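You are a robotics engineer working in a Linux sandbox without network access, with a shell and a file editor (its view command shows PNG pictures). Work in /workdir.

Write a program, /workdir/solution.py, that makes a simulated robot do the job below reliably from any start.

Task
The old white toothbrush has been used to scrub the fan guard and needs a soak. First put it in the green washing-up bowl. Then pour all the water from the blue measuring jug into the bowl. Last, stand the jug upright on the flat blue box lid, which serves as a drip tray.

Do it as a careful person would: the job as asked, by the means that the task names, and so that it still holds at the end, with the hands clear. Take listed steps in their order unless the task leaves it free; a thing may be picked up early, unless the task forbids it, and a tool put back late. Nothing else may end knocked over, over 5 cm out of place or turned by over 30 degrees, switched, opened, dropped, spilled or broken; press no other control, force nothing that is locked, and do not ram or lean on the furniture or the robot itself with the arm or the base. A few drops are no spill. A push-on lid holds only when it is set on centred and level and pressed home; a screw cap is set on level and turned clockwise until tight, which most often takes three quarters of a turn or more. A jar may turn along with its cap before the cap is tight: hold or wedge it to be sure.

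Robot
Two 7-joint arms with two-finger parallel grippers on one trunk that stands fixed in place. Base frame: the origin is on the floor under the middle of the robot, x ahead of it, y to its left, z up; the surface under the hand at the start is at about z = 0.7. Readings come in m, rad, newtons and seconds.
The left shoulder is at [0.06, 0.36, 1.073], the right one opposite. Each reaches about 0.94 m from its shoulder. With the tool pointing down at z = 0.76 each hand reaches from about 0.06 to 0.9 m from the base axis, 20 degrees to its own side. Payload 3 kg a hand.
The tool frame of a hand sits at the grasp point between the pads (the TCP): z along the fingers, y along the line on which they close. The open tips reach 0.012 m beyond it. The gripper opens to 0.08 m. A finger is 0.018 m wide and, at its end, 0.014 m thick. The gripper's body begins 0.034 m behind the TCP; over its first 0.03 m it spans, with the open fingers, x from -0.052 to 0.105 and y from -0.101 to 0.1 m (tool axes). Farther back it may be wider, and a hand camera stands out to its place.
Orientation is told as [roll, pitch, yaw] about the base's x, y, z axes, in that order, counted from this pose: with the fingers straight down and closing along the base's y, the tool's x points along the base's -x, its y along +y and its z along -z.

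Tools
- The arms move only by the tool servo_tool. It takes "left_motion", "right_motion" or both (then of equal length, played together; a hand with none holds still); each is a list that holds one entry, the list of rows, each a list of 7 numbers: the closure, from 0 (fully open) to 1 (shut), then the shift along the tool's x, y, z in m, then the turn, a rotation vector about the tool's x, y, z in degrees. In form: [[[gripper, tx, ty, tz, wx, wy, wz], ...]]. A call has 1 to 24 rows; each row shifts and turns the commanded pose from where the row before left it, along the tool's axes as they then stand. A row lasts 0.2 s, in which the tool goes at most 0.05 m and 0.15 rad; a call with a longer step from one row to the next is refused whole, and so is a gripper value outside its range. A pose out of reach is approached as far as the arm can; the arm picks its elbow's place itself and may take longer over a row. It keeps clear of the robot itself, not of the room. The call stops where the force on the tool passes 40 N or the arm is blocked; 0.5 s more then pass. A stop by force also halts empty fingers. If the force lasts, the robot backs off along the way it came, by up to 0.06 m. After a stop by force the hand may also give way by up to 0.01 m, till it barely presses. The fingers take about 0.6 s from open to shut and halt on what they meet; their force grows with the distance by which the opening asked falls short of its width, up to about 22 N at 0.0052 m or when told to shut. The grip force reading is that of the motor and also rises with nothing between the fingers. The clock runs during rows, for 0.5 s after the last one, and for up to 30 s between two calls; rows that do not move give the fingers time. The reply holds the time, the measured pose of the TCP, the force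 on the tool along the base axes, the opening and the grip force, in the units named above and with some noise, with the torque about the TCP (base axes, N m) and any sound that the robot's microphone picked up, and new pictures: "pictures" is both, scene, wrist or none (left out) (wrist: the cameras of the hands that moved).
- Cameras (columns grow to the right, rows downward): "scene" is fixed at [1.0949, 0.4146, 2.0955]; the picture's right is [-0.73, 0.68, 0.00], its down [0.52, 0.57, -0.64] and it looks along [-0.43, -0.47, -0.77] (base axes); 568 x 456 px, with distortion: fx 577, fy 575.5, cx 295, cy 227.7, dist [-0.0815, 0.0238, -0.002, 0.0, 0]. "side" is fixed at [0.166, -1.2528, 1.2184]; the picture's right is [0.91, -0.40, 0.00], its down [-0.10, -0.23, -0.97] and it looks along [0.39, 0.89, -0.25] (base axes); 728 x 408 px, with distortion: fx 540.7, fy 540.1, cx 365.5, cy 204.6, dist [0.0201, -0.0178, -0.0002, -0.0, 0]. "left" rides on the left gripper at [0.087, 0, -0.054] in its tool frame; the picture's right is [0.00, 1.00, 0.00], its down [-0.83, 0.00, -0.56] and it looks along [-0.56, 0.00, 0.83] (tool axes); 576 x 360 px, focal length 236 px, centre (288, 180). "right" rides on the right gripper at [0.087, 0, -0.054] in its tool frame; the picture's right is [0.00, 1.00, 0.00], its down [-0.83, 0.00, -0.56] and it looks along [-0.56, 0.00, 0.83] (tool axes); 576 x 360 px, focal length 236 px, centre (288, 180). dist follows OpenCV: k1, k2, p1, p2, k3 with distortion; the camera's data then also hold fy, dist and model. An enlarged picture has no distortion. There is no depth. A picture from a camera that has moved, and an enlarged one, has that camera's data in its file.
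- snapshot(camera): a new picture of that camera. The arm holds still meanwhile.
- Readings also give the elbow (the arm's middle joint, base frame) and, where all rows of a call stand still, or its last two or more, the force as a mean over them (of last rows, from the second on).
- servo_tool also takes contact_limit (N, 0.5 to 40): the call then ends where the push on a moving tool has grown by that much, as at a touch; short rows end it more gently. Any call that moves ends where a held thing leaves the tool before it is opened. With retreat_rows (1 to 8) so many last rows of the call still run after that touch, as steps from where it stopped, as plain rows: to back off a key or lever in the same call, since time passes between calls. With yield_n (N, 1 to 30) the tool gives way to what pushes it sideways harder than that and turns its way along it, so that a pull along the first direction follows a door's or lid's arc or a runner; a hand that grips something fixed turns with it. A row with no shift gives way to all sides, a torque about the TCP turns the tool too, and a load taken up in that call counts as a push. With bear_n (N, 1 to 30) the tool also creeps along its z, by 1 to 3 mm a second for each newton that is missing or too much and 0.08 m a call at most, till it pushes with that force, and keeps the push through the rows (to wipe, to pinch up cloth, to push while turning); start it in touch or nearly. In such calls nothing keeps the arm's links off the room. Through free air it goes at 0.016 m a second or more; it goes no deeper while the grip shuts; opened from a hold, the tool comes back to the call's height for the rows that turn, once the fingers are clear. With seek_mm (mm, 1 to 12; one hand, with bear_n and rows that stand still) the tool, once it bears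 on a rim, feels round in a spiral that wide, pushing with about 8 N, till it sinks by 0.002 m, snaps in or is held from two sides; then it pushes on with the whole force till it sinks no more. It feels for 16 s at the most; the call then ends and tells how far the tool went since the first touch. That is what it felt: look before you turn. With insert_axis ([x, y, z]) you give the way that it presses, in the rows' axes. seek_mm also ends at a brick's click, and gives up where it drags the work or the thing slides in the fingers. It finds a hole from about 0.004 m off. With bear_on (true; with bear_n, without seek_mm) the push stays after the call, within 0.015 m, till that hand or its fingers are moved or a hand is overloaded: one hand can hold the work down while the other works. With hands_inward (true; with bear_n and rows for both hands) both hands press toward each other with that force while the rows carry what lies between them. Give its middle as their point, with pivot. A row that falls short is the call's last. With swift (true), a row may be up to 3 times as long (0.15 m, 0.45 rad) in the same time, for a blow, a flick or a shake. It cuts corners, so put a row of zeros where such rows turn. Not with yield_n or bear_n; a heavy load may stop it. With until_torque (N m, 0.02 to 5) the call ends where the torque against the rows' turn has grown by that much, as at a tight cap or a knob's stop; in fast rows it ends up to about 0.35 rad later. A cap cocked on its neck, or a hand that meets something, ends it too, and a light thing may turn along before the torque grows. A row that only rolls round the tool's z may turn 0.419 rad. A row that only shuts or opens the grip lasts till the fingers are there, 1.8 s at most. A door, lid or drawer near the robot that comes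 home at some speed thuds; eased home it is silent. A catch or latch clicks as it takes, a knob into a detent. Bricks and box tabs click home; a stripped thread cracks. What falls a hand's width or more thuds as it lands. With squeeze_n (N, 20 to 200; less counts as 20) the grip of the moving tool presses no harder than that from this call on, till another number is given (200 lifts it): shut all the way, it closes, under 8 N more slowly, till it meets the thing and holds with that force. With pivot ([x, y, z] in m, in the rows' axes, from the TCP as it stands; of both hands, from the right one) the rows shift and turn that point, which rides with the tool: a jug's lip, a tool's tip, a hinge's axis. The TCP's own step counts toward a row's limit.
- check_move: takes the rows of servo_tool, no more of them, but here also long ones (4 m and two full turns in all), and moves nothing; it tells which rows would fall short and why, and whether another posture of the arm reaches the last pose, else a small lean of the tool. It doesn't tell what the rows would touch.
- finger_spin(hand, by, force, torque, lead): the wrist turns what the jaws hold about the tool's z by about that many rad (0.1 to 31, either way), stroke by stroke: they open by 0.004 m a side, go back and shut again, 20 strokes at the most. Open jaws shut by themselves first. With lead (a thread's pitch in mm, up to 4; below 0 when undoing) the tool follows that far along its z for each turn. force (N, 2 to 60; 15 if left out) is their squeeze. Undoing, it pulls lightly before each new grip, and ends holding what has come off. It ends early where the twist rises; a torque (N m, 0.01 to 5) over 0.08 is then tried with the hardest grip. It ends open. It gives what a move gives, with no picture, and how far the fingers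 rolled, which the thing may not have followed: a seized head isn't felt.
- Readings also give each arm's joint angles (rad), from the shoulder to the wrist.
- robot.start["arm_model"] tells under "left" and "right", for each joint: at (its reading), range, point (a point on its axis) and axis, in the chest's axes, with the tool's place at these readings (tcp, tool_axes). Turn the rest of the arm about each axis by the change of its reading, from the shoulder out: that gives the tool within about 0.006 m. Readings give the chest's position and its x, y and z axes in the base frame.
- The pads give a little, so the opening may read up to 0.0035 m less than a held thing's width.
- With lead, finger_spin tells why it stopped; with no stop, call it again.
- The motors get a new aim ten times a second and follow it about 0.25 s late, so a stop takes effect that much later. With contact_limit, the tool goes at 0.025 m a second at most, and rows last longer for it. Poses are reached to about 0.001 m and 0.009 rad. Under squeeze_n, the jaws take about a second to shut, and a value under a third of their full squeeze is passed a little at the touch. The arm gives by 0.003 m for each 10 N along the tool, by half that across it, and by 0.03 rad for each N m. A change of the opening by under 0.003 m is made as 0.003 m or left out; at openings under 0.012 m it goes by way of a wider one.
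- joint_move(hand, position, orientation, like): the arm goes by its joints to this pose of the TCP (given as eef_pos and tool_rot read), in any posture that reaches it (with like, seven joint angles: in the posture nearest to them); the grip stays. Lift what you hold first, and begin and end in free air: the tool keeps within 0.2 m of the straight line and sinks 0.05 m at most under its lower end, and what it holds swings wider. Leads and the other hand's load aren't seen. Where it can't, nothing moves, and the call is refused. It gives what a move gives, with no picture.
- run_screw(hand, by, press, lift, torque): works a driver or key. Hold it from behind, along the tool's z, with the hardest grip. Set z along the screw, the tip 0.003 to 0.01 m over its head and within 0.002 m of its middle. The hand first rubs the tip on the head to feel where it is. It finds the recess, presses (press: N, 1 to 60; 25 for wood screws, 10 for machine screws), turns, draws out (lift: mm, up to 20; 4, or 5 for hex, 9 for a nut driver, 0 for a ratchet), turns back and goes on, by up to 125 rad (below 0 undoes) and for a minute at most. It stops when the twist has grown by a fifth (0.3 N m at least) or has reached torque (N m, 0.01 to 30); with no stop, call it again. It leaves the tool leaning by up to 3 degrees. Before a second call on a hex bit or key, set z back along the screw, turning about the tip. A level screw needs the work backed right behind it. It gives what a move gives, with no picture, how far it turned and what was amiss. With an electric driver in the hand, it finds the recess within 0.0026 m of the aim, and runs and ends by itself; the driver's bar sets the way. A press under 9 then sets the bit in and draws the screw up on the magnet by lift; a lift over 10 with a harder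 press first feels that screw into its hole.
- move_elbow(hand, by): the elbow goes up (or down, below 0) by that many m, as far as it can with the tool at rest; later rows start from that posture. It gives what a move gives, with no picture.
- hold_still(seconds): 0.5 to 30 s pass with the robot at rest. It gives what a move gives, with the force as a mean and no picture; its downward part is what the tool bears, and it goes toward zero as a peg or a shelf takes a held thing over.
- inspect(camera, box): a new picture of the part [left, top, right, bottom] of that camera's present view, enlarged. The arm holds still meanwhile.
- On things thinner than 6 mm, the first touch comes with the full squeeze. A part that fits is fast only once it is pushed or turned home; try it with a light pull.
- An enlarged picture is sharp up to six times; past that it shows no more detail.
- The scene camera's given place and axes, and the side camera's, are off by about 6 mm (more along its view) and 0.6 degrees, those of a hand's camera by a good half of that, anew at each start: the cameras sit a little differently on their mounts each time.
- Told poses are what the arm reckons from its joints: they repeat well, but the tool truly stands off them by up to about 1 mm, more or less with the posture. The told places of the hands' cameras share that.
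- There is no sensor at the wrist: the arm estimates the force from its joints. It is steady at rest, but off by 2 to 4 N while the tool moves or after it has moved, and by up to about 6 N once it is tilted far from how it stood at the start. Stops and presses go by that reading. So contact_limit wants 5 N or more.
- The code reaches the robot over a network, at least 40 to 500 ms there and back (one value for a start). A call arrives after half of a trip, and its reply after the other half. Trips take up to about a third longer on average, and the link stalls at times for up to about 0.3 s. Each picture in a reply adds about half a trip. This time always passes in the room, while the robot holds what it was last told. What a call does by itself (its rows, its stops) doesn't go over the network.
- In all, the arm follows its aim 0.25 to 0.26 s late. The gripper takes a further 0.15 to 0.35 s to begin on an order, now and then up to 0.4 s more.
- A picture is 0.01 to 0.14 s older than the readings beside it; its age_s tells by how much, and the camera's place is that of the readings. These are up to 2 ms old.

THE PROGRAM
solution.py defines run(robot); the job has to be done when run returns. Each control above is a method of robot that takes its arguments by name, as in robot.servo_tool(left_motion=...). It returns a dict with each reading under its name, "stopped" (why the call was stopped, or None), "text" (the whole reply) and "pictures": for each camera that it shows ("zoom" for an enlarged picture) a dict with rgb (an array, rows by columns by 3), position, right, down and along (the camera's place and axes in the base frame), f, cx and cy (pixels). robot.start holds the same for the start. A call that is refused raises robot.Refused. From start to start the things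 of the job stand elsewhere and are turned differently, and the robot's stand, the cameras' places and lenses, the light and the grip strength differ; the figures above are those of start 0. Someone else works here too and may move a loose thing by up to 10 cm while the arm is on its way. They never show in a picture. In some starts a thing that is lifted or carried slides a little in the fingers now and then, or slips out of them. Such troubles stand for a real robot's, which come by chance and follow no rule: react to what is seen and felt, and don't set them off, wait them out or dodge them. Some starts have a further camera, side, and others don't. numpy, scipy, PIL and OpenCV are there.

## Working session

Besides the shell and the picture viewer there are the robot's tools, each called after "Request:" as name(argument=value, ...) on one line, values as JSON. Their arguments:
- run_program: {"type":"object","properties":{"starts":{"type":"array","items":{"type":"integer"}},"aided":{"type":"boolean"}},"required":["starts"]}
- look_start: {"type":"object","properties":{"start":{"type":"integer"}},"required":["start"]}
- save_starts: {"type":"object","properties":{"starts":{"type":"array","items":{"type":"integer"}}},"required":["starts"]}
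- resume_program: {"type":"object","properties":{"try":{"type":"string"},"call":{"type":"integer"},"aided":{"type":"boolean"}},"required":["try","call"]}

Start 0 reads:
time: 0.0
left_eef_pos: [0.3331, -0.0435, 1.163]
left_tool_rot: [0.0, 0.0, 0.0]
left_ft_force: [0.0, 0.0, 0.0]
left_moment: [0.0, 0.0, 0.0]
left_opening: 0.08
left_grip_force: 0.0
left_joint angles: [0.824, -0.234, 0.138, 2.089, 0.033, 1.285, 0.948]
left_elbow: [0.0559, 0.3479, 1.3989]
right_eef_pos: [0.4349, -0.523, 1.2027]
right_tool_rot: [0.0, 0.0, 0.0]
right_ft_force: [0.0, 0.0, 0.0]
right_moment: [0.0, 0.0, 0.0]
right_opening: 0.08
right_grip_force: 0.0
right_joint angles: [-0.346, -0.476, -0.051, 2.213, -0.024, 1.405, -0.387]
right_elbow: [-0.0088, -0.34, 1.3921]
chest position: [-0.0, -0.0001, 1.073]
chest axes: [[1.0, -0.0002, 0.0], [0.0002, 1.0, 0.0], [0.0, 0.0, 1.0]]
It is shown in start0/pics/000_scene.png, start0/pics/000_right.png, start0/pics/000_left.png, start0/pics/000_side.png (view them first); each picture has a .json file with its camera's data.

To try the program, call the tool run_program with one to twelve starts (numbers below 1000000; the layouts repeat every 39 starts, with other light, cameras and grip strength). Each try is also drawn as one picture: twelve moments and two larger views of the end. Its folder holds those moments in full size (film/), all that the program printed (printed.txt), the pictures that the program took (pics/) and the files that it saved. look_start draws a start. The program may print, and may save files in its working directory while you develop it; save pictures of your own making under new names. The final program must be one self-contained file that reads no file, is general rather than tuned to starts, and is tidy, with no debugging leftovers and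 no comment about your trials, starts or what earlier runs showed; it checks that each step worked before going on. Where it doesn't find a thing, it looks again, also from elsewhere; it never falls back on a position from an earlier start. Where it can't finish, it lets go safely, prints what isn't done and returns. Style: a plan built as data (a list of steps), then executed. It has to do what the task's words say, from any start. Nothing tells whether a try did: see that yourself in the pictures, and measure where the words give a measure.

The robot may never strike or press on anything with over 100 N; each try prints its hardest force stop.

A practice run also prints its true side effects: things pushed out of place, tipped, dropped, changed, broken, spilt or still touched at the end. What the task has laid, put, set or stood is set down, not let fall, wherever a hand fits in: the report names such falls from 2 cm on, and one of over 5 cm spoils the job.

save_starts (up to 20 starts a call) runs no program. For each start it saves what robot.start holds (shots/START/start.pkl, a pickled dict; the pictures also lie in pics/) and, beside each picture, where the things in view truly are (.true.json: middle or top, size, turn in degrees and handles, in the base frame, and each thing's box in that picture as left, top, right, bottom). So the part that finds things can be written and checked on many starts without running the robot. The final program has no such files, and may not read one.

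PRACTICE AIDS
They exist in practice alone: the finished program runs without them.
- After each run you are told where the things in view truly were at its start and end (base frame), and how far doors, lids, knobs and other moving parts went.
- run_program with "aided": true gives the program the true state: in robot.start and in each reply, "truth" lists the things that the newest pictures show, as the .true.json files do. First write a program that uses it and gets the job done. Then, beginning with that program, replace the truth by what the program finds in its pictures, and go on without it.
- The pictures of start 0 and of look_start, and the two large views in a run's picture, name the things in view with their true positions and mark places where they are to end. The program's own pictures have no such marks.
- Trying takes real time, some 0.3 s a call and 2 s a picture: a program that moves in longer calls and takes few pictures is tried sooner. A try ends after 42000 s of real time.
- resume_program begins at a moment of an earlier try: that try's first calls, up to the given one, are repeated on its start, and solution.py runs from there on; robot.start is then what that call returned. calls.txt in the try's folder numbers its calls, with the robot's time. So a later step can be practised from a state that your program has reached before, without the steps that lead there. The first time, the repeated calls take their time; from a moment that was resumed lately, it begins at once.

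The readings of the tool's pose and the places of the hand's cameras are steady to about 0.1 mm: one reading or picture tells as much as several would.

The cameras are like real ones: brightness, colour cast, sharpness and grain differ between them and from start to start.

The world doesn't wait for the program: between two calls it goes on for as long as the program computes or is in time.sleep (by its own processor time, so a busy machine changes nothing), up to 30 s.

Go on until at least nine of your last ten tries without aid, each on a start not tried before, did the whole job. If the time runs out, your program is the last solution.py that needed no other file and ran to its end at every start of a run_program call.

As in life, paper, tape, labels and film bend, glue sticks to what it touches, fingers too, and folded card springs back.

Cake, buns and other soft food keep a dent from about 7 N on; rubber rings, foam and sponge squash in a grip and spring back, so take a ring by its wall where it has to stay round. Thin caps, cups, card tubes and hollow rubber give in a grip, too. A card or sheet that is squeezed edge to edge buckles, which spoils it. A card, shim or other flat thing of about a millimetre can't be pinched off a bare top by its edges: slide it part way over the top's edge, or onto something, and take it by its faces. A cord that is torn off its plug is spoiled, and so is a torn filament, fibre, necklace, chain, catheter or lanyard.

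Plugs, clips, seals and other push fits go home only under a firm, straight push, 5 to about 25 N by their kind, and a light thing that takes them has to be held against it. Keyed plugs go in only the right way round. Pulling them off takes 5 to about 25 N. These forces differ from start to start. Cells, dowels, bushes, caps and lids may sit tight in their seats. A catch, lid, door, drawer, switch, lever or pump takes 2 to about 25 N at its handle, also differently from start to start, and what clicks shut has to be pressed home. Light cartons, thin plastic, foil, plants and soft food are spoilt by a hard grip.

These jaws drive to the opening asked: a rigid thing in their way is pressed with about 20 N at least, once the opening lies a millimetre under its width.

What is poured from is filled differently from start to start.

```bash
cd /workdir; ls -laR . | head -60; cat start0/pics/*.json; nproc; free -g; python3 -c "import cv2, scipy, numpy, PIL; print(cv2.__version__, scipy.__version__, numpy.__version__, PIL.__version__)"; pip list 2>/dev/null
```

```text
.:
total 16
drwxr-xr-x  4 agent agent 4096 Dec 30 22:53 .
drwxr-xr-x 22 root  root  4096 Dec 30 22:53 ..
drwxr-xr-x  2 agent agent 4096 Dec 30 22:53 pics
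drwxr-xr-x  3 agent agent 4096 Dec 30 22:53 start0

./pics:
total 8
drwxr-xr-x 2 agent agent 4096 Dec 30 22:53 .
drwxr-xr-x 4 agent agent 4096 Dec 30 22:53 ..

./start0:
total 12
drwxr-xr-x 3 agent agent 4096 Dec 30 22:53 .
drwxr-xr-x 4 agent agent 4096 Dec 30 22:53 ..
drwxr-xr-x 2 agent agent 4096 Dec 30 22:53 pics

./start0/pics:
total 1508
drwxr-xr-x 2 agent agent   4096 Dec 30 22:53 .
drwxr-xr-x 3 agent agent   4096 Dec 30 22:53 ..
-rw-r--r-- 1 agent agent    194 Jan  1  1970 000_left.json
-rw-r--r-- 1 agent agent 322207 Jan  1  1970 000_left.png
-rw-r--r-- 1 agent agent    192 Jan  1  1970 000_right.json
-rw-r--r-- 1 agent agent 296544 Jan  1  1970 000_right.png
-rw-r--r-- 1 agent agent    272 Jan  1  1970 000_scene.json
-rw-r--r-- 1 agent agent 463252 Jan  1  1970 000_scene.png
-rw-r--r-- 1 agent agent    274 Jan  1  1970 000_side.json
-rw-r--r-- 1 agent agent 426999 Jan  1  1970 000_side.png
{"position": [0.2465, -0.0439, 1.2157], "right": [0.0004, 1.0, 0.0008], "down": [0.8278, -0.0009, 0.561], "along": [0.561, 0.0005, -0.8278], "f": 236.0, "cx": 288.0, "cy": 180.0, "age_s": 0.049}{"position": [0.3484, -0.522, 1.2557], "right": [0.0007, 1.0, 0.0005], "down": [0.8281, -0.0008, 0.5606], "along": [0.5606, 0.0, -0.8281], "f": 236.0, "cx": 288.0, "cy": 180.0, "age_s": 0.024}{"position": [1.0949, 0.4146, 2.0955], "right": [-0.7349, 0.6782, 0.0], "down": [0.5236, 0.5673, -0.6356], "along": [-0.4311, -0.4671, -0.772], "f": 577.0, "cx": 295.0, "cy": 227.7, "fy": 575.5, "dist": [-0.0815, 0.0238, -0.002, 0.0, 0], "model": "radial", "age_s": 0.114}{"position": [0.166, -1.2528, 1.2184], "right": [0.9149, -0.4036, 0.0], "down": [-0.1012, -0.2294, -0.968], "along": [0.3907, 0.8857, -0.2508], "f": 540.7, "cx": 365.5, "cy": 204.6, "fy": 540.1, "dist": [0.0201, -0.0178, -0.0002, -0.0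, 0], "model": "radial", "age_s": 0.121}2
               total        used        free      shared  buff/cache   available
Mem:               3           0           3           0           0           3
Swap:              0           0           0
4.12.0 1.16.1 2.3.5 12.3.0
```

View /workdir/start0/pics/000_scene.png

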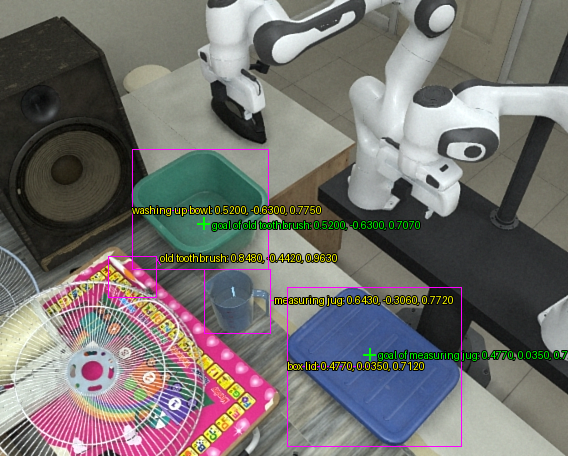

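View /workdir/start0/pics/000_right.png

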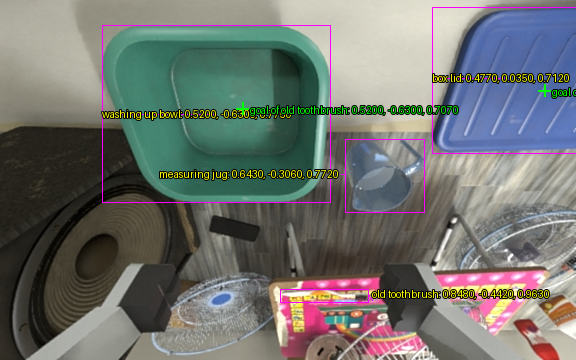

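View /workdir/start0/pics/000_left.png

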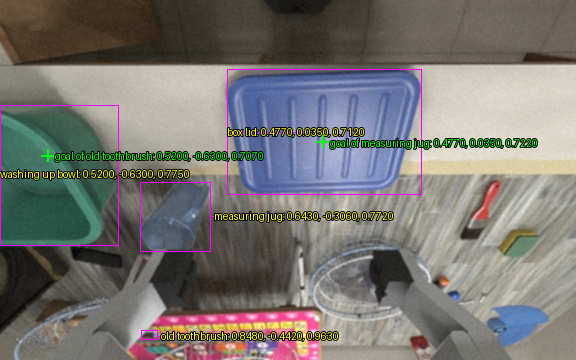

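View /workdir/start0/pics/000_side.png

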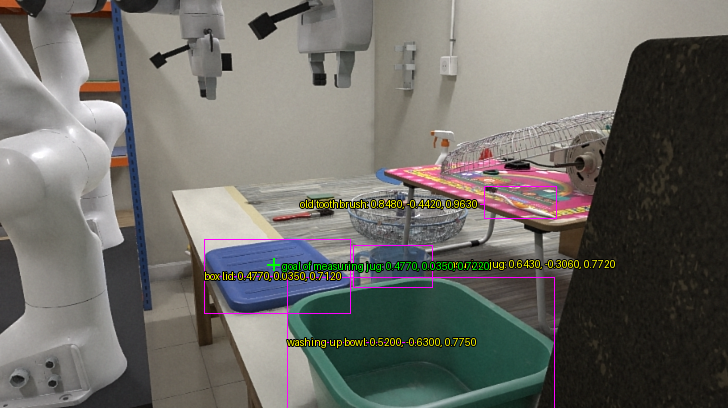

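Request:
save_starts(starts=[0,1,2,3,4,5,6,7,8,9,10,11,12,13,14,15,16,17,18,19])

```text
shots/0: start.pkl, pics/000_scene.true.json, pics/000_right.true.json, pics/000_left.true.json, pics/000_side.true.json
shots/1: start.pkl, pics/000_scene.true.json, pics/000_right.true.json, pics/000_left.true.json, pics/000_side.true.json
shots/2: start.pkl, pics/000_scene.true.json, pics/000_right.true.json, pics/000_left.true.json, pics/000_side.true.json
shots/3: start.pkl, pics/000_scene.true.json, pics/000_right.true.json, pics/000_left.true.json, pics/000_side.true.json
shots/4: start.pkl, pics/000_scene.true.json, pics/000_right.true.json, pics/000_left.true.json, pics/000_side.true.json
shots/5: start.pkl, pics/000_scene.true.json, pics/000_right.true.json, pics/000_left.true.json, pics/000_side.true.json
shots/6: start.pkl, pics/000_scene.true.json, pics/000_right.true.json, pics/000_left.true.json, pics/000_side.true.json
shots/7: start.pkl, pics/000_scene.true.json, pics/000_right.true.json, pics/000_left.true.json, pics/000_side.true.json
shots/8: start.pkl, pics/000_scene.true.json, pics/000_right.true.json, pics/000_left.true.json, pics/000_side.true.json
shots/9: start.pkl, pics/000_scene.true.json, pics/000_right.true.json, pics/000_left.true.json, pics/000_side.true.json
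shots/10: start.pkl, pics/000_scene.true.json, pics/000_right.true.json, pics/000_left.true.json, pics/000_side.true.json
shots/11: start.pkl, pics/000_scene.true.json, pics/000_right.true.json, pics/000_left.true.json, pics/000_side.true.json
shots/12: start.pkl, pics/000_scene.true.json, pics/000_right.true.json, pics/000_left.true.json, pics/000_side.true.json
shots/13: start.pkl, pics/000_scene.true.json, pics/000_right.true.json, pics/000_left.true.json, pics/000_side.true.json
shots/14: start.pkl, pics/000_scene.true.json, pics/000_right.true.json, pics/000_left.true.json, pics/000_side.true.json
shots/15: start.pkl, pics/000_scene.true.json, pics/000_right.true.json, pics/000_left.true.json, pics/000_side.true.json
shots/16: start.pkl, pics/000_scene.true.json, pics/000_right.true.json, pics/000_left.true.json, pics/000_side.true.json
shots/17: start.pkl, pics/000_scene.true.json, pics/000_right.true.json, pics/000_left.true.json, pics/000_side.true.json
shots/18: start.pkl, pics/000_scene.true.json, pics/000_right.true.json, pics/000_left.true.json, pics/000_side.true.json
shots/19: start.pkl, pics/000_scene.true.json, pics/000_right.true.json, pics/000_left.true.json, pics/000_side.true.json
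```

```bash
cd /workdir; ls -R shots/0; for f in shots/0/pics/*.true.json; do echo $f; cat $f; echo; done; python3 -c "
import pickle
s=pickle.load(open('shots/0/start.pkl','rb'))
for k,v in s.items():
    if k=='pictures':
        for c,p in v.items(): print(c,{a:(b.shape if a=='rgb' else b) for a,b in p.items()})
    else: print(k,repr(v))
"
```

```text
shots/0:
pics
start.pkl

shots/0/pics:
000_left.json
000_left.png
000_left.true.json
000_right.json
000_right.png
000_right.true.json
000_scene.json
000_scene.png
000_scene.true.json
000_side.json
000_side.png
000_side.true.json
shots/0/pics/000_left.true.json
{"time_s": 0.0, "things": [{"name": "old toothbrush", "centre": [0.848, -0.442, 0.963], "size": [0.19, 0.012, 0.027], "yaw": -85.0, "tilt": 0, "foot_top_z": [0.95, 0.977], "box": [141, 330, 157, 339]}, {"name": "washing up bowl", "centre": [0.52, -0.63, 0.775], "size": [0.36, 0.32, 0.15], "yaw": -90.0, "tilt": 0, "foot_top_z": [0.7, 0.85], "box": [0, 105, 118, 245]}, {"name": "measuring jug", "centre": [0.643, -0.306, 0.772], "size": [0.173, 0.12, 0.145], "yaw": 131.0, "tilt": 0, "foot_top_z": [0.7, 0.845], "handles": [[0.591, -0.245, 0.78]], "box": [140, 182, 210, 251]}, {"name": "box lid", "centre": [0.477, 0.035, 0.712], "size": [0.4, 0.29, 0.024], "yaw": 92.0, "tilt": 0, "foot_top_z": [0.7, 0.723], "box": [227, 69, 421, 194]}]}
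shots/0/pics/000_right.true.json
{"time_s": 0.0, "things": [{"name": "old toothbrush", "centre": [0.848, -0.442, 0.963], "size": [0.19, 0.012, 0.027], "yaw": -85.0, "tilt": 0, "foot_top_z": [0.95, 0.977], "box": [280, 289, 368, 302]}, {"name": "washing up bowl", "centre": [0.52, -0.63, 0.775], "size": [0.36, 0.32, 0.15], "yaw": -90.0, "tilt": 0, "foot_top_z": [0.7, 0.85], "box": [102, 25, 330, 202]}, {"name": "measuring jug", "centre": [0.643, -0.306, 0.772], "size": [0.173, 0.12, 0.145], "yaw": 131.0, "tilt": 0, "foot_top_z": [0.7, 0.845], "handles": [[0.591, -0.245, 0.78]], "box": [345, 139, 424, 212]}, {"name": "box lid", "centre": [0.477, 0.035, 0.712], "size": [0.4, 0.29, 0.024], "yaw": 92.0, "tilt": 0, "foot_top_z": [0.7, 0.723], "box": [432, 7, 576, 153]}]}
shots/0/pics/000_scene.true.json
{"time_s": 0.0, "things": [{"name": "old toothbrush", "centre": [0.848, -0.442, 0.963], "size": [0.19, 0.012, 0.027], "yaw": -85.0, "tilt": 0, "foot_top_z": [0.95, 0.977], "box": [108, 256, 156, 297]}, {"name": "washing up bowl", "centre": [0.52, -0.63, 0.775], "size": [0.36, 0.32, 0.15], "yaw": -90.0, "tilt": 0, "foot_top_z": [0.7, 0.85], "box": [132, 149, 268, 269]}, {"name": "measuring jug", "centre": [0.643, -0.306, 0.772], "size": [0.173, 0.12, 0.145], "yaw": 131.0, "tilt": 0, "foot_top_z": [0.7, 0.845], "handles": [[0.591, -0.245, 0.78]], "box": [204, 269, 270, 333]}, {"name": "box lid", "centre": [0.477, 0.035, 0.712], "size": [0.4, 0.29, 0.024], "yaw": 92.0, "tilt": 0, "foot_top_z": [0.7, 0.723], "box": [287, 287, 461, 446]}]}
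shots/0/pics/000_side.true.json
{"time_s": 0.0, "things": [{"name": "old toothbrush", "centre": [0.848, -0.442, 0.963], "size": [0.19, 0.012, 0.027], "yaw": -85.0, "tilt": 0, "foot_top_z": [0.95, 0.977], "box": [484, 186, 556, 218]}, {"name": "washing up bowl", "centre": [0.52, -0.63, 0.775], "size": [0.36, 0.32, 0.15], "yaw": -90.0, "tilt": 0, "foot_top_z": [0.7, 0.85], "box": [287, 277, 554, 410]}, {"name": "measuring jug", "centre": [0.643, -0.306, 0.772], "size": [0.173, 0.12, 0.145], "yaw": 131.0, "tilt": 0, "foot_top_z": [0.7, 0.845], "handles": [[0.591, -0.245, 0.78]], "box": [353, 245, 432, 287]}, {"name": "box lid", "centre": [0.477, 0.035, 0.712], "size": [0.4, 0.29, 0.024], "yaw": 92.0, "tilt": 0, "foot_top_z": [0.7, 0.723], "box": [204, 239, 350, 313]}]}
stopped None
text 'time: 0.0\nleft_eef_pos: [0.3331, -0.0435, 1.163]\nleft_tool_rot: [0.0, 0.0, 0.0]\nleft_ft_force: [0.0, 0.0, 0.0]\nleft_moment: [0.0, 0.0, 0.0]\nleft_opening: 0.08\nleft_grip_force: 0.0\nleft_joint angles: [0.824, -0.234, 0.138, 2.089, 0.033, 1.285, 0.948]\nleft_elbow: [0.0559, 0.3479, 1.3989]\nright_eef_pos: [0.4349, -0.523, 1.2027]\nright_tool_rot: [0.0, 0.0, 0.0]\nright_ft_force: [0.0, 0.0, 0.0]\nright_moment: [0.0, 0.0, 0.0]\nright_opening: 0.08\nright_grip_force: 0.0\nright_joint angles: [-0.346, -0.476, -0.051, 2.213, -0.024, 1.405, -0.387]\nright_elbow: [-0.0088, -0.34, 1.3921]\nchest position: [-0.0, -0.0001, 1.073]\nchest axes: [[1.0, -0.0002, 0.0], [0.0002, 1.0, 0.0], [0.0, 0.0, 1.0]]'
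time 0.0
left_eef_pos [0.3331, -0.0435, 1.163]
left_tool_rot [0.0, 0.0, 0.0]
left_ft_force [0.0, 0.0, 0.0]
left_moment [0.0, 0.0, 0.0]
left_opening 0.08
left_grip_force 0.0
left_joint angles [0.824, -0.234, 0.138, 2.089, 0.033, 1.285, 0.948]
left_elbow [0.0559, 0.3479, 1.3989]
right_eef_pos [0.4349, -0.523, 1.2027]
right_tool_rot [0.0, 0.0, 0.0]
right_ft_force [0.0, 0.0, 0.0]
right_moment [0.0, 0.0, 0.0]
right_opening 0.08
right_grip_force 0.0
right_joint angles [-0.346, -0.476, -0.051, 2.213, -0.024, 1.405, -0.387]
right_elbow [-0.0088, -0.34, 1.3921]
chest position [-0.0, -0.0001, 1.073]
chest axes [[1.0, -0.0002, 0.0], [0.0002, 1.0, 0.0], [0.0, 0.0, 1.0]]
scene {'position': array([1.0949, 0.4146, 2.0955]), 'right': array([-0.7349,  0.6782,  0.    ]), 'down': array([ 0.5236,  0.5673, -0.6356]), 'along': array([-0.4311, -0.4671, -0.772 ]), 'f': 577.0, 'cx': 295.0, 'cy': 227.7, 'fy': 575.5, 'dist': array([-0.0815,  0.0238, -0.002 ,  0.    ,  0.    ]), 'model': 'radial', 'age_s': 0.114, 'rgb': (456, 568, 3)}
right {'position': array([ 0.3484, -0.522 ,  1.2557]), 'right': array([7.e-04, 1.e+00, 5.e-04]), 'down': array([ 8.281e-01, -8.000e-04,  5.606e-01]), 'along': array([ 0.5606,  0.    , -0.8281]), 'f': 236.0, 'cx': 288.0, 'cy': 180.0, 'age_s': 0.024, 'rgb': (360, 576, 3)}
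left {'position': array([ 0.2465, -0.0439,  1.2157]), 'right': array([4.e-04, 1.e+00, 8.e-04]), 'down': array([ 0.8278, -0.0009,  0.561 ]), 'along': array([ 5.610e-01,  5.000e-04, -8.278e-01]), 'f': 236.0, 'cx': 288.0, 'cy': 180.0, 'age_s': 0.049, 'rgb': (360, 576, 3)}
side {'position': array([ 0.166 , -1.2528,  1.2184]), 'right': array([ 0.9149, -0.4036,  0.    ]), 'down': array([-0.1012, -0.2294, -0.968 ]), 'along': array([ 0.3907,  0.8857, -0.2508]), 'f': 540.7, 'cx': 365.5, 'cy': 204.6, 'fy': 540.1, 'dist': array([ 0.0201, -0.0178, -0.0002, -0.    ,  0.    ]), 'model': 'radial', 'age_s': 0.121, 'rgb': (408, 728, 3)}
arm_model {'left': {'at': [0.82414, -0.23457, 0.13736, 2.08968, 0.03316, 1.28509, 0.94841], 'range': [[-2.86234, 2.86234], [-1.72788, 1.72788], [-2.86234, 2.86234], [0.10472, 3.03687], [-2.86234, 2.86234], [-0.57596, 3.12414], [-3.64774, 2.07694]], 'point': [[0.06, 0.36, 0.0], [0.06, 0.36, 0.0], [0.0101, 0.4139, 0.3073], [0.0558, 0.3479, 0.3263], [0.2819, 0.0281, 0.297], [0.2819, 0.0281, 0.297], [0.3332, -0.0434, 0.1899]], 'axis': [[0.0, 0.0, -1.0], [0.734, 0.6792, 0.0], [0.1578, -0.1706, -0.9726], [0.8175, 0.575, 0.0318], [-0.5592, 0.7794, 0.2825], [0.8125, 0.5829, 0.0], [0.0004, -0.0005, 1.0]], 'slides': [False, False, False, False, False, False, False], 'tcp': [0.3331, -0.0433, 0.0899], 'tool_axes': [[-1.0, 0.0, 0.0004], [0.0, 1.0, 0.0005], [-0.0004, 0.0005, -1.0]]}, 'right': {'at': [-0.34558, -0.47647, -0.05131, 2.2129, -0.02374, 1.40534, -0.38711], 'range': [[-2.86234, 2.86234], [-1.72788, 1.72788], [-2.86234, 2.86234], [0.10472, 3.03687], [-2.86234, 2.86234], [-0.57596, 3.12414], [-3.64774, 2.07694]], 'point': [[0.06, -0.36, 0.0], [0.06, -0.36, 0.0], [-0.0764, -0.3109, 0.2808], [-0.0089, -0.3397, 0.3186], [0.3536, -0.4897, 0.3365], [0.3536, -0.4897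, 0.3365], [0.4351, -0.5229, 0.2294]], 'axis': [[0.0, 0.0, 1.0], [0.3388, 0.9409, 0.0], [-0.4316, 0.1554, 0.8886], [0.3812, 0.9242, 0.0235], [0.9132, -0.3724, -0.1652], [0.3777, 0.9259, 0.0001], [-0.0005, 0.0003, -1.0]], 'slides': [False, False, False, False, False, False, False], 'tcp': [0.435, -0.5228, 0.1294], 'tool_axes': [[-1.0, 0.0002, 0.0005], [0.0002, 1.0, 0.0003], [-0.0005, 0.0003, -1.0]]}}
```

Request:
save_starts(starts=[20,21,22,23,24,25,26,27,28,29,30,31,32,33,34,35,36,37,38,39])

```text
shots/20: start.pkl, pics/000_scene.true.json, pics/000_right.true.json, pics/000_left.true.json, pics/000_side.true.json
shots/21: start.pkl, pics/000_scene.true.json, pics/000_right.true.json, pics/000_left.true.json, pics/000_side.true.json
shots/22: start.pkl, pics/000_scene.true.json, pics/000_right.true.json, pics/000_left.true.json, pics/000_side.true.json
shots/23: start.pkl, pics/000_scene.true.json, pics/000_right.true.json, pics/000_left.true.json, pics/000_side.true.json
shots/24: start.pkl, pics/000_scene.true.json, pics/000_right.true.json, pics/000_left.true.json, pics/000_side.true.json
shots/25: start.pkl, pics/000_scene.true.json, pics/000_right.true.json, pics/000_left.true.json, pics/000_side.true.json
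shots/26: start.pkl, pics/000_scene.true.json, pics/000_right.true.json, pics/000_left.true.json, pics/000_side.true.json
shots/27: start.pkl, pics/000_scene.true.json, pics/000_right.true.json, pics/000_left.true.json, pics/000_side.true.json
shots/28: start.pkl, pics/000_scene.true.json, pics/000_right.true.json, pics/000_left.true.json, pics/000_side.true.json
shots/29: start.pkl, pics/000_scene.true.json, pics/000_right.true.json, pics/000_left.true.json, pics/000_side.true.json
shots/30: start.pkl, pics/000_scene.true.json, pics/000_right.true.json, pics/000_left.true.json, pics/000_side.true.json
shots/31: start.pkl, pics/000_scene.true.json, pics/000_right.true.json, pics/000_left.true.json, pics/000_side.true.json
shots/32: start.pkl, pics/000_scene.true.json, pics/000_right.true.json, pics/000_left.true.json, pics/000_side.true.json
shots/33: start.pkl, pics/000_scene.true.json, pics/000_right.true.json, pics/000_left.true.json, pics/000_side.true.json
shots/34: start.pkl, pics/000_scene.true.json, pics/000_right.true.json, pics/000_left.true.json, pics/000_side.true.json
shots/35: start.pkl, pics/000_scene.true.json, pics/000_right.true.json, pics/000_left.true.json, pics/000_side.true.json
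shots/36: start.pkl, pics/000_scene.true.json, pics/000_right.true.json, pics/000_left.true.json, pics/000_side.true.json
shots/37: start.pkl, pics/000_scene.true.json, pics/000_right.true.json, pics/000_left.true.json, pics/000_side.true.json
shots/38: start.pkl, pics/000_scene.true.json, pics/000_right.true.json, pics/000_left.true.json, pics/000_side.true.json
shots/39: start.pkl, pics/000_scene.true.json, pics/000_right.true.json, pics/000_left.true.json, pics/000_side.true.json
```

```bash
cd /workdir; mkdir -p dev; cat > dev/summ.py <<'E'
import pickle,json,glob,sys,os
ids=sorted(int(x) for x in os.listdir('shots'))
if len(sys.argv)>1: ids=[int(a) for a in sys.argv[1:]]
for i in ids:
    s=pickle.load(open(f'shots/{i}/start.pkl','rb'))
    T={}
    for f in glob.glob(f'shots/{i}/pics/*.true.json'):
        for t in json.load(open(f))['things']: T[t['name']]=t
    print(i,'cams',list(s['pictures']),'L',s['left_eef_pos'],'R',s['right_eef_pos'],s['right_tool_rot'],'chest',s['chest position'])
    for n in sorted(T):
        t=T[n]; print('    ',n,t['centre'],t['size'],t['yaw'],t['tilt'],t['foot_top_z'],t.get('handles',''))
E
python3 dev/summ.py
```

```text
0 cams ['scene', 'right', 'left', 'side'] L [0.3331, -0.0435, 1.163] R [0.4349, -0.523, 1.2027] [0.0, 0.0, 0.0] chest [-0.0, -0.0001, 1.073]
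     box lid [0.477, 0.035, 0.712] [0.4, 0.29, 0.024] 92.0 0 [0.7, 0.723] 
     measuring jug [0.643, -0.306, 0.772] [0.173, 0.12, 0.145] 131.0 0 [0.7, 0.845] [[0.591, -0.245, 0.78]]
     old toothbrush [0.848, -0.442, 0.963] [0.19, 0.012, 0.027] -85.0 0 [0.95, 0.977] 
     washing up bowl [0.52, -0.63, 0.775] [0.36, 0.32, 0.15] -90.0 0 [0.7, 0.85] 
1 cams ['scene', 'right', 'left', 'side'] L [0.4773, -0.0862, 1.132] R [0.3956, -0.4262, 1.2166] [0.0, 0.0, 0.0] chest [-0.0, 0.0, 1.073]
     box lid [0.429, 0.123, 0.712] [0.4, 0.29, 0.024] 101.0 0 [0.7, 0.723] 
     measuring jug [0.445, -0.227, 0.772] [0.173, 0.12, 0.145] 172.0 0 [0.7, 0.845] [[0.365, -0.216, 0.78]]
     old toothbrush [0.798, -0.391, 0.963] [0.19, 0.012, 0.027] -85.0 0 [0.95, 0.977] 
     washing up bowl [0.55, -0.55, 0.775] [0.36, 0.32, 0.15] 5.0 0 [0.7, 0.85] 
2 cams ['scene', 'right', 'left', 'side'] L [0.4844, -0.0181, 1.2154] R [0.3766, -0.5602, 1.1861] [0.0, 0.0, 0.0] chest [0.0, -0.0001, 1.073]
     box lid [0.455, -0.044, 0.712] [0.4, 0.29, 0.024] -96.0 0 [0.7, 0.723] 
     measuring jug [0.535, -0.363, 0.772] [0.173, 0.12, 0.145] 4.0 0 [0.7, 0.845] [[0.615, -0.358, 0.78]]
     old toothbrush [0.748, -0.441, 0.963] [0.19, 0.012, 0.027] -85.0 0 [0.95, 0.977] 
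     washing up bowl [0.42, -0.63, 0.775] [0.36, 0.32, 0.15] -90.0 0 [0.7, 0.85] 
3 cams ['scene', 'right', 'left', 'side'] L [0.4758, -0.0953, 1.2272] R [0.4203, -0.4749, 1.1348] [-0.002, -0.002, 0.002] chest [-0.0001, 0.0, 1.0729]
     box lid [0.348, 0.168, 0.712] [0.4, 0.29, 0.024] -90.0 0 [0.7, 0.723] 
     measuring jug [0.575, -0.316, 0.772] [0.173, 0.12, 0.145] -94.0 0 [0.7, 0.845] [[0.569, -0.396, 0.78]]
     old toothbrush [0.748, -0.441, 0.963] [0.19, 0.012, 0.027] -85.0 0 [0.95, 0.977] 
     washing up bowl [0.408, -0.597, 0.775] [0.36, 0.32, 0.15] 5.0 0 [0.7, 0.85] 
4 cams ['scene', 'right', 'left', 'side'] L [0.3334, -0.0452, 1.1344] R [0.3915, -0.4863, 1.227] [0.0, 0.0, 0.0] chest [-0.0, -0.0001, 1.0731]
     box lid [0.344, 0.086, 0.712] [0.4, 0.29, 0.024] -94.0 0 [0.7, 0.723] 
     measuring jug [0.546, -0.24, 0.772] [0.173, 0.12, 0.145] -21.0 0 [0.7, 0.845] [[0.621, -0.269, 0.78]]
     old toothbrush [0.748, -0.392, 0.963] [0.19, 0.012, 0.027] -85.0 0 [0.95, 0.977] 
     washing up bowl [0.42, -0.58, 0.775] [0.36, 0.32, 0.15] -90.0 0 [0.7, 0.85] 
5 cams ['scene', 'right', 'left', 'side'] L [0.3348, -0.0342, 1.178] R [0.3864, -0.4945, 1.1952] [0.002, -0.002, 0.0] chest [0.0, 0.0001, 1.0731]
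     box lid [0.393, 0.088, 0.712] [0.4, 0.29, 0.024] -64.0 0 [0.7, 0.723] 
     measuring jug [0.453, -0.296, 0.772] [0.173, 0.12, 0.145] -160.0 0 [0.7, 0.845] [[0.378, -0.324, 0.78]]
     old toothbrush [0.748, -0.392, 0.963] [0.19, 0.012, 0.027] -85.0 0 [0.95, 0.977] 
     washing up bowl [0.42, -0.58, 0.775] [0.36, 0.32, 0.15] -90.0 0 [0.7, 0.85] 
6 cams ['scene', 'right', 'left', 'side'] L [0.4818, -0.0582, 1.2153] R [0.459, -0.4953, 1.2277] [0.0, 0.0, 0.0] chest [0.0001, 0.0001, 1.073]
     box lid [0.429, 0.105, 0.712] [0.4, 0.29, 0.024] -92.0 0 [0.7, 0.723] 
     measuring jug [0.604, -0.241, 0.772] [0.173, 0.12, 0.145] -164.0 0 [0.7, 0.845] [[0.527, -0.264, 0.78]]
     old toothbrush [0.748, -0.391, 0.963] [0.19, 0.012, 0.027] -85.0 0 [0.95, 0.977] 
     washing up bowl [0.405, -0.557, 0.775] [0.36, 0.32, 0.15] 176.0 0 [0.7, 0.85] 
7 cams ['scene', 'right', 'left', 'side'] L [0.3353, -0.0279, 1.1444] R [0.3801, -0.4003, 1.2165] [0.0, 0.0, 0.0] chest [0.0001, -0.0, 1.073]
     box lid [0.473, 0.074, 0.712] [0.4, 0.29, 0.024] 79.0 0 [0.7, 0.723] 
     measuring jug [0.404, -0.395, 0.772] [0.173, 0.12, 0.145] -12.0 0 [0.7, 0.845] [[0.483, -0.411, 0.78]]
     old toothbrush [0.848, -0.491, 0.963] [0.19, 0.012, 0.027] -85.0 0 [0.95, 0.977] 
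     washing up bowl [0.52, -0.68, 0.775] [0.36, 0.32, 0.15] -90.0 0 [0.7, 0.85] 
8 cams ['scene', 'right', 'left', 'side'] L [0.4817, -0.0591, 1.1847] R [0.4235, -0.4577, 1.1675] [-0.002, 0.0, -0.004] chest [-0.0002, 0.0002, 1.0731]
     box lid [0.439, 0.178, 0.712] [0.4, 0.29, 0.024] 115.0 0 [0.7, 0.723] 
     measuring jug [0.438, -0.217, 0.772] [0.173, 0.12, 0.145] 57.0 0 [0.7, 0.845] [[0.482, -0.15, 0.78]]
     old toothbrush [0.798, -0.392, 0.963] [0.19, 0.012, 0.027] -85.0 0 [0.95, 0.977] 
     washing up bowl [0.462, -0.53, 0.775] [0.36, 0.32, 0.15] 87.0 0 [0.7, 0.85] 
9 cams ['scene', 'right', 'left', 'side'] L [0.4853, -0.0095, 1.151] R [0.3985, -0.4714, 1.1535] [0.0, 0.0, 0.0] chest [-0.0, 0.0001, 1.0729]
     box lid [0.481, -0.03, 0.712] [0.4, 0.29, 0.024] 95.0 0 [0.7, 0.723] 
     measuring jug [0.624, -0.353, 0.772] [0.173, 0.12, 0.145] -175.0 0 [0.7, 0.845] [[0.544, -0.36, 0.78]]
     old toothbrush [0.848, -0.492, 0.963] [0.19, 0.012, 0.027] -85.0 0 [0.95, 0.977] 
     washing up bowl [0.52, -0.68, 0.775] [0.36, 0.32, 0.15] -90.0 0 [0.7, 0.85] 
10 cams ['scene', 'right', 'left', 'side'] L [0.4783, -0.0842, 1.208] R [0.3724, -0.3965, 1.1255] [0.0, 0.002, 0.0] chest [0.0001, -0.0, 1.073]
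     box lid [0.437, 0.042, 0.712] [0.4, 0.29, 0.024] 103.0 0 [0.7, 0.723] 
     measuring jug [0.528, -0.314, 0.772] [0.173, 0.12, 0.145] 98.0 0 [0.7, 0.845] [[0.517, -0.234, 0.78]]
     old toothbrush [0.748, -0.441, 0.963] [0.19, 0.012, 0.027] -85.0 0 [0.95, 0.977] 
     washing up bowl [0.42, -0.63, 0.775] [0.36, 0.32, 0.15] -90.0 0 [0.7, 0.85] 
11 cams ['scene', 'right', 'left', 'side'] L [0.4766, -0.0888, 1.1826] R [0.3968, -0.4901, 1.2051] [0.0, 0.0, 0.0] chest [-0.0001, 0.0002, 1.0731]
     box lid [0.386, 0.232, 0.712] [0.4, 0.29, 0.024] 83.0 0 [0.7, 0.723] 
     measuring jug [0.602, -0.313, 0.772] [0.173, 0.12, 0.145] 92.0 0 [0.7, 0.845] [[0.599, -0.232, 0.78]]
     old toothbrush [0.748, -0.442, 0.963] [0.19, 0.012, 0.027] -85.0 0 [0.95, 0.977] 
     washing up bowl [0.42, -0.63, 0.775] [0.36, 0.32, 0.15] -90.0 0 [0.7, 0.85] 
12 cams ['scene', 'right', 'left', 'side'] L [0.5614, -0.0319, 1.1257] R [0.4081, -0.5153, 1.1213] [0.0, 0.0, 0.0] chest [0.0001, 0.0001, 1.0729]
     box lid [0.548, 0.075, 0.712] [0.4, 0.29, 0.024] 81.0 0 [0.7, 0.723] Traceback (most recent call last):
  File "/workdir/dev/summ.py", line 11, in <module>
    t=T[n]; print('    ',n,t['centre'],t['size'],t['yaw'],t['tilt'],t['foot_top_z'],t.get('handles',''))
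                                       ~^^^^^^^^
KeyError: 'size'
```

```bash
cd /workdir; cat shots/12/pics/*.true.json; echo; cat > dev/summ.py <<'E'
import pickle,json,glob,sys,os
ids=sorted(int(x) for x in os.listdir('shots'))
if len(sys.argv)>1: ids=[int(a) for a in sys.argv[1:]]
for i in ids:
    s=pickle.load(open(f'shots/{i}/start.pkl','rb'))
    T={}
    for f in glob.glob(f'shots/{i}/pics/*.true.json'):
        for t in json.load(open(f))['things']:
            if 'size' in t or t['name'] not in T: T[t['name']]=t
    print(i,len(s['pictures']),'sc',s['pictures']['scene']['position'].round(2),end=' ')
    for n in sorted(T):
        t=T[n]; print('|',n.split()[-1],t.get('centre',t),t.get('yaw'),end=' ')
    print()
E
python3 dev/summ.py
```

```text
{"time_s": 0.0, "things": [{"name": "old toothbrush", "centre": [0.848, -0.441, 0.963], "size": [0.19, 0.012, 0.027], "yaw": -85.0, "tilt": 0, "foot_top_z": [0.95, 0.977], "box": [0, 283, 93, 300]}, {"name": "washing up bowl", "centre": [0.52, -0.63, 0.775], "size": [0.36, 0.32, 0.15], "yaw": -90.0, "tilt": 0, "foot_top_z": [0.7, 0.85], "box": [0, 35, 50, 162]}, {"name": "measuring jug", "centre": [0.475, -0.317, 0.772], "size": [0.173, 0.12, 0.145], "yaw": 36.0, "tilt": 0, "foot_top_z": [0.7, 0.845], "handles": [[0.539, -0.27, 0.78]], "box": [0, 0, 150, 78]}, {"name": "box lid", "centre": [0.548, 0.075, 0.712], "size": [0.4, 0.29, 0.024], "yaw": 81.0, "tilt": 0, "foot_top_z": [0.7, 0.723], "box": [232, 0, 491, 150]}, {"name": "fifth rim clip of the small front guard", "centre": [0.805, 0.096, 0.779], "moves": "turns", "axis": [0.62, -0.79, 0.0], "pivot": [0.813, 0.102, 0.778], "now": 70.0, "shut_open": [0.0, 70.0], "box": [342, 196, 351, 205]}]}{"time_s": 0.0, "things": [{"name": "old toothbrush", "centre": [0.848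, -0.441, 0.963], "size": [0.19, 0.012, 0.027], "yaw": -85.0, "tilt": 0, "foot_top_z": [0.95, 0.977], "box": [278, 329, 373, 345]}, {"name": "washing up bowl", "centre": [0.52, -0.63, 0.775], "size": [0.36, 0.32, 0.15], "yaw": -90.0, "tilt": 0, "foot_top_z": [0.7, 0.85], "box": [82, 57, 334, 236]}, {"name": "measuring jug", "centre": [0.475, -0.317, 0.772], "size": [0.173, 0.12, 0.145], "yaw": 36.0, "tilt": 0, "foot_top_z": [0.7, 0.845], "handles": [[0.539, -0.27, 0.78]], "box": [358, 80, 457, 176]}, {"name": "box lid", "centre": [0.548, 0.075, 0.712], "size": [0.4, 0.29, 0.024], "yaw": 81.0, "tilt": 0, "foot_top_z": [0.7, 0.723], "box": [445, 63, 576, 210]}, {"name": "fifth rim clip of the small front guard", "centre": [0.805, 0.096, 0.779], "moves": "turns", "axis": [0.62, -0.79, 0.0], "pivot": [0.813, 0.102, 0.778], "now": 70.0, "shut_open": [0.0, 70.0], "box": [523, 248, 532, 255]}]}{"time_s": 0.0, "things": [{"name": "old toothbrush", "centre": [0.848, -0.441, 0.963], "size": [0.19, 0.012, 0.027], "yaw": -85.0, "tilt": 0, "foot_top_z": [0.95, 0.977], "box": [369, 225, 389, 297]}, {"name": "washing up bowl", "centre": [0.52, -0.63, 0.775], "size": [0.36, 0.32, 0.15], "yaw": -90.0, "tilt": 0, "foot_top_z": [0.7, 0.85], "box": [130, 237, 296, 390]}, {"name": "measuring jug", "centre": [0.475, -0.317, 0.772], "size": [0.173, 0.12, 0.145], "yaw": 36.0, "tilt": 0, "foot_top_z": [0.7, 0.845], "handles": [[0.539, -0.27, 0.78]], "box": [226, 195, 286, 252]}, {"name": "box lid", "centre": [0.548, 0.075, 0.712], "size": [0.4, 0.29, 0.024], "yaw": 81.0, "tilt": 0, "foot_top_z": [0.7, 0.723], "box": [266, 127, 378, 215]}, {"name": "fifth rim clip of the small front guard", "centre": [0.805, 0.096, 0.779], "moves": "turns", "axis": [0.62, -0.79, 0.0], "pivot": [0.813, 0.102, 0.778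], "now": 70.0, "shut_open": [0.0, 70.0]}]}{"time_s": 0.0, "things": [{"name": "old toothbrush", "centre": [0.848, -0.441, 0.963], "size": [0.19, 0.012, 0.027], "yaw": -85.0, "tilt": 0, "foot_top_z": [0.95, 0.977], "box": [477, 168, 551, 206]}, {"name": "washing up bowl", "centre": [0.52, -0.63, 0.775], "size": [0.36, 0.32, 0.15], "yaw": -90.0, "tilt": 0, "foot_top_z": [0.7, 0.85], "box": [290, 267, 566, 410]}, {"name": "measuring jug", "centre": [0.475, -0.317, 0.772], "size": [0.173, 0.12, 0.145], "yaw": 36.0, "tilt": 0, "foot_top_z": [0.7, 0.845], "handles": [[0.539, -0.27, 0.78]], "box": [275, 245, 338, 337]}, {"name": "box lid", "centre": [0.548, 0.075, 0.712], "size": [0.4, 0.29, 0.024], "yaw": 81.0, "tilt": 0, "foot_top_z": [0.7, 0.723], "box": [222, 204, 353, 281]}, {"name": "fifth rim clip of the small front guard", "centre": [0.805, 0.096, 0.779], "moves": "turns", "axis": [0.62, -0.79, 0.0], "pivot": [0.813, 0.102, 0.778], "now": 70.0, "shut_open": [0.0, 70.0], "box": [363, 193, 369, 198]}]}
0 4 sc [1.09 0.41 2.1 ] | lid [0.477, 0.035, 0.712] 92.0 | jug [0.643, -0.306, 0.772] 131.0 | toothbrush [0.848, -0.442, 0.963] -85.0 | bowl [0.52, -0.63, 0.775] -90.0 
1 4 sc [ 1.36 -0.36  1.63] | lid [0.429, 0.123, 0.712] 101.0 | jug [0.445, -0.227, 0.772] 172.0 | toothbrush [0.798, -0.391, 0.963] -85.0 | bowl [0.55, -0.55, 0.775] 5.0 
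2 4 sc [0.9  0.2  1.77] | lid [0.455, -0.044, 0.712] -96.0 | jug [0.535, -0.363, 0.772] 4.0 | toothbrush [0.748, -0.441, 0.963] -85.0 | bowl [0.42, -0.63, 0.775] -90.0 
3 4 sc [ 1.22 -0.84  2.05] | lid [0.348, 0.168, 0.712] -90.0 | jug [0.575, -0.316, 0.772] -94.0 | toothbrush [0.748, -0.441, 0.963] -85.0 | bowl [0.408, -0.597, 0.775] 5.0 
4 4 sc [ 1.16 -0.36  1.78] | lid [0.344, 0.086, 0.712] -94.0 | jug [0.546, -0.24, 0.772] -21.0 | toothbrush [0.748, -0.392, 0.963] -85.0 | bowl [0.42, -0.58, 0.775] -90.0 
5 4 sc [0.95 0.21 1.86] | lid [0.393, 0.088, 0.712] -64.0 | jug [0.453, -0.296, 0.772] -160.0 | toothbrush [0.748, -0.392, 0.963] -85.0 | bowl [0.42, -0.58, 0.775] -90.0 
6 4 sc [ 0.79 -1.17  1.95] | lid [0.429, 0.105, 0.712] -92.0 | jug [0.604, -0.241, 0.772] -164.0 | toothbrush [0.748, -0.391, 0.963] -85.0 | bowl [0.405, -0.557, 0.775] 176.0 
7 4 sc [ 0.65 -0.97  1.85] | lid [0.473, 0.074, 0.712] 79.0 | jug [0.404, -0.395, 0.772] -12.0 | toothbrush [0.848, -0.491, 0.963] -85.0 | bowl [0.52, -0.68, 0.775] -90.0 
8 4 sc [ 1.11 -0.9   2.08] | lid [0.439, 0.178, 0.712] 115.0 | jug [0.438, -0.217, 0.772] 57.0 | toothbrush [0.798, -0.392, 0.963] -85.0 | bowl [0.462, -0.53, 0.775] 87.0 
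9 4 sc [1.05 0.27 1.72] | lid [0.481, -0.03, 0.712] 95.0 | jug [0.624, -0.353, 0.772] -175.0 | toothbrush [0.848, -0.492, 0.963] -85.0 | bowl [0.52, -0.68, 0.775] -90.0 
10 4 sc [ 0.7  -0.97  1.78] | lid [0.437, 0.042, 0.712] 103.0 | jug [0.528, -0.314, 0.772] 98.0 | toothbrush [0.748, -0.441, 0.963] -85.0 | bowl [0.42, -0.63, 0.775] -90.0 
11 4 sc [1.02 0.26 1.9 ] | lid [0.386, 0.232, 0.712] 83.0 | jug [0.602, -0.313, 0.772] 92.0 | toothbrush [0.748, -0.442, 0.963] -85.0 | bowl [0.42, -0.63, 0.775] -90.0 
12 4 sc [ 0.87 -0.99  1.7 ] | lid [0.548, 0.075, 0.712] 81.0 | guard [0.805, 0.096, 0.779] None | jug [0.475, -0.317, 0.772] 36.0 | toothbrush [0.848, -0.441, 0.963] -85.0 | bowl [0.52, -0.63, 0.775] -90.0 
13 4 sc [ 0.09 -0.89  1.61] | lid [0.563, 0.209, 0.712] -87.0 | jug [0.667, -0.223, 0.772] -45.0 | toothbrush [0.848, -0.392, 0.963] -85.0 | bowl [0.561, -0.555, 0.775] -175.0 
14 4 sc [0.72 0.48 1.65] | lid [0.471, 0.003, 0.712] 94.0 | jug [0.435, -0.357, 0.772] -100.0 | toothbrush [0.798, -0.491, 0.963] -85.0 | bowl [0.47, -0.68, 0.775] -90.0 
15 4 sc [1.05 0.21 1.7 ] | lid [0.423, -0.041, 0.712] -179.0 | jug [0.455, -0.383, 0.772] -164.0 | toothbrush [0.798, -0.491, 0.963] -85.0 | bowl [0.47, -0.68, 0.775] -90.0 
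16 4 sc [ 1.19 -0.86  2.16] | lid [0.484, -0.025, 0.712] 119.0 | jug [0.53, -0.409, 0.772] 167.0 | toothbrush [0.848, -0.491, 0.963] -85.0 | bowl [0.52, -0.68, 0.775] -90.0 
17 4 sc [ 0.26 -1.13  1.59] | lid [0.422, 0.013, 0.712] -86.0 | jug [0.586, -0.355, 0.772] 10.0 | toothbrush [0.798, -0.441, 0.963] -85.0 | bowl [0.47, -0.63, 0.775] -90.0 
18 4 sc [ 0.91 -1.28  1.8 ] | lid [0.468, 0.176, 0.712] 69.0 | jug [0.411, -0.217, 0.772] 14.0 | toothbrush [0.798, -0.391, 0.963] -85.0 | bowl [0.414, -0.53, 0.775] 87.0 
19 4 sc [ 0.82 -0.83  1.86] | lid [0.437, 0.099, 0.712] 94.0 | jug [0.413, -0.223, 0.772] 20.0 | toothbrush [0.798, -0.492, 0.963] -85.0 | bowl [0.494, -0.65, 0.775] -178.0 
20 4 sc [ 1.2  -0.43  1.8 ] | lid [0.415, 0.018, 0.712] -78.0 | jug [0.609, -0.327, 0.772] 1.0 | toothbrush [0.798, -0.492, 0.963] -85.0 | bowl [0.521, -0.644, 0.775] 171.0 
21 4 sc [0.88 0.25 1.83] | lid [0.425, 0.052, 0.712] 173.0 | jug [0.348, -0.327, 0.772] 161.0 | toothbrush [0.798, -0.442, 0.963] -85.0 | bowl [0.47, -0.63, 0.775] -90.0 
22 4 sc [ 0.81 -0.9   1.85] | lid [0.484, 0.08, 0.712] 168.0 | jug [0.721, -0.326, 0.772] -146.0 | toothbrush [0.848, -0.492, 0.963] -85.0 | bowl [0.478, -0.628, 0.775] -172.0 
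23 4 sc [ 1.17 -0.54  1.86] | lid [0.486, 0.09, 0.712] -119.0 | jug [0.581, -0.279, 0.772] -100.0 | toothbrush [0.848, -0.441, 0.963] -85.0 | bowl [0.52, -0.63, 0.775] -90.0 
24 4 sc [0.98 0.58 1.68] | lid [0.462, 0.18, 0.712] -82.0 | jug [0.644, -0.175, 0.772] -124.0 | toothbrush [0.848, -0.391, 0.963] -85.0 | bowl [0.52, -0.58, 0.775] -90.0 
25 4 sc [ 1.24 -0.51  1.71] | lid [0.447, 0.165, 0.712] -90.0 | jug [0.57, -0.199, 0.772] 128.0 | toothbrush [0.798, -0.441, 0.963] -85.0 | bowl [0.511, -0.535, 0.775] -11.0 
26 4 sc [ 1.21 -0.34  1.78] | lid [0.519, 0.064, 0.712] 85.0 | jug [0.417, -0.243, 0.772] -173.0 | toothbrush [0.848, -0.442, 0.963] -85.0 | bowl [0.596, -0.595, 0.775] -2.0 
27 4 sc [ 1.02 -1.07  2.04] | nut [1.033, -0.087, 0.957] -70.0 | lid [0.419, 0.058, 0.712] 74.0 | guard [0.705, 0.096, 0.779] None | table [0.9, -0.25, 0.932] -86.0 | ring [0.924, -0.124, 0.954] -58.0 | guard [0.956, -0.22, 1.048] -67.0 | table [0.882, -0.004, 0.766] None | jug [0.519, -0.319, 0.772] -152.0 | toothbrush [0.748, -0.441, 0.963] -85.0 | bowl [0.42, -0.63, 0.775] -90.0 
28 4 sc [ 1.22 -0.05  1.83] | lid [0.472, 0.179, 0.712] -82.0 | jug [0.639, -0.318, 0.772] -142.0 | toothbrush [0.798, -0.441, 0.963] -85.0 | bowl [0.426, -0.602, 0.775] -179.0 
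29 4 sc [1.08 0.1  1.84] | lid [0.345, 0.089, 0.712] 99.0 | jug [0.527, -0.379, 0.772] -75.0 | toothbrush [0.748, -0.491, 0.963] -85.0 | bowl [0.42, -0.68, 0.775] -90.0 
30 4 sc [1.02 0.36 1.77] | lid [0.392, 0.148, 0.712] 91.0 | jug [0.374, -0.326, 0.772] -102.0 | toothbrush [0.798, -0.441, 0.963] -85.0 | bowl [0.47, -0.63, 0.775] -90.0 
31 4 sc [1.06 0.21 1.86] | lid [0.512, 0.085, 0.712] 76.0 | jug [0.657, -0.278, 0.772] -55.0 | toothbrush [0.848, -0.491, 0.963] -85.0 | bowl [0.52, -0.68, 0.775] -90.0 
32 4 sc [ 1.27 -0.29  1.83] | lid [0.423, 0.207, 0.712] -8.0 | jug [0.394, -0.314, 0.772] 159.0 | toothbrush [0.798, -0.441, 0.963] -85.0 | bowl [0.47, -0.63, 0.775] -90.0 
33 4 sc [ 0.1  -1.11  1.53] | lid [0.464, 0.111, 0.712] -102.0 | jug [0.404, -0.338, 0.772] -78.0 | toothbrush [0.798, -0.441, 0.963] -85.0 | bowl [0.47, -0.63, 0.775] -90.0 
34 4 sc [0.81 0.47 1.7 ] | lid [0.422, 0.047, 0.712] 102.0 | jug [0.593, -0.318, 0.772] -63.0 | toothbrush [0.748, -0.442, 0.963] -85.0 | bowl [0.42, -0.63, 0.775] -90.0 
35 4 sc [ 0.22 -1.47  1.72] | lid [0.463, 0.146, 0.712] 71.0 | guard [0.755, 0.046, 0.779] None | jug [0.645, -0.363, 0.772] -104.0 | toothbrush [0.798, -0.491, 0.963] -85.0 | bowl [0.479, -0.649, 0.775] -179.0 
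36 4 sc [1.   0.51 1.71] | lid [0.436, 0.158, 0.712] -104.0 | jug [0.6, -0.33, 0.772] -97.0 | toothbrush [0.798, -0.442, 0.963] -85.0 | bowl [0.47, -0.63, 0.775] -90.0 
37 4 sc [ 0.26 -1.08  1.69] | lid [0.437, 0.001, 0.712] -165.0 | jug [0.54, -0.332, 0.772] 110.0 | toothbrush [0.798, -0.441, 0.963] -85.0 | bowl [0.47, -0.63, 0.775] -90.0 
38 4 sc [ 1.16 -0.04  1.85] | lid [0.439, 0.075, 0.712] 92.0 | jug [0.592, -0.297, 0.772] -13.0 | toothbrush [0.848, -0.442, 0.963] -85.0 | bowl [0.52, -0.63, 0.775] -90.0 
39 4 sc [ 1.28 -0.74  1.62] | lid [0.477, 0.035, 0.712] 92.0 | jug [0.643, -0.306, 0.772] 131.0 | toothbrush [0.848, -0.441, 0.963] -85.0 | bowl [0.52, -0.63, 0.775] -90.0 
```

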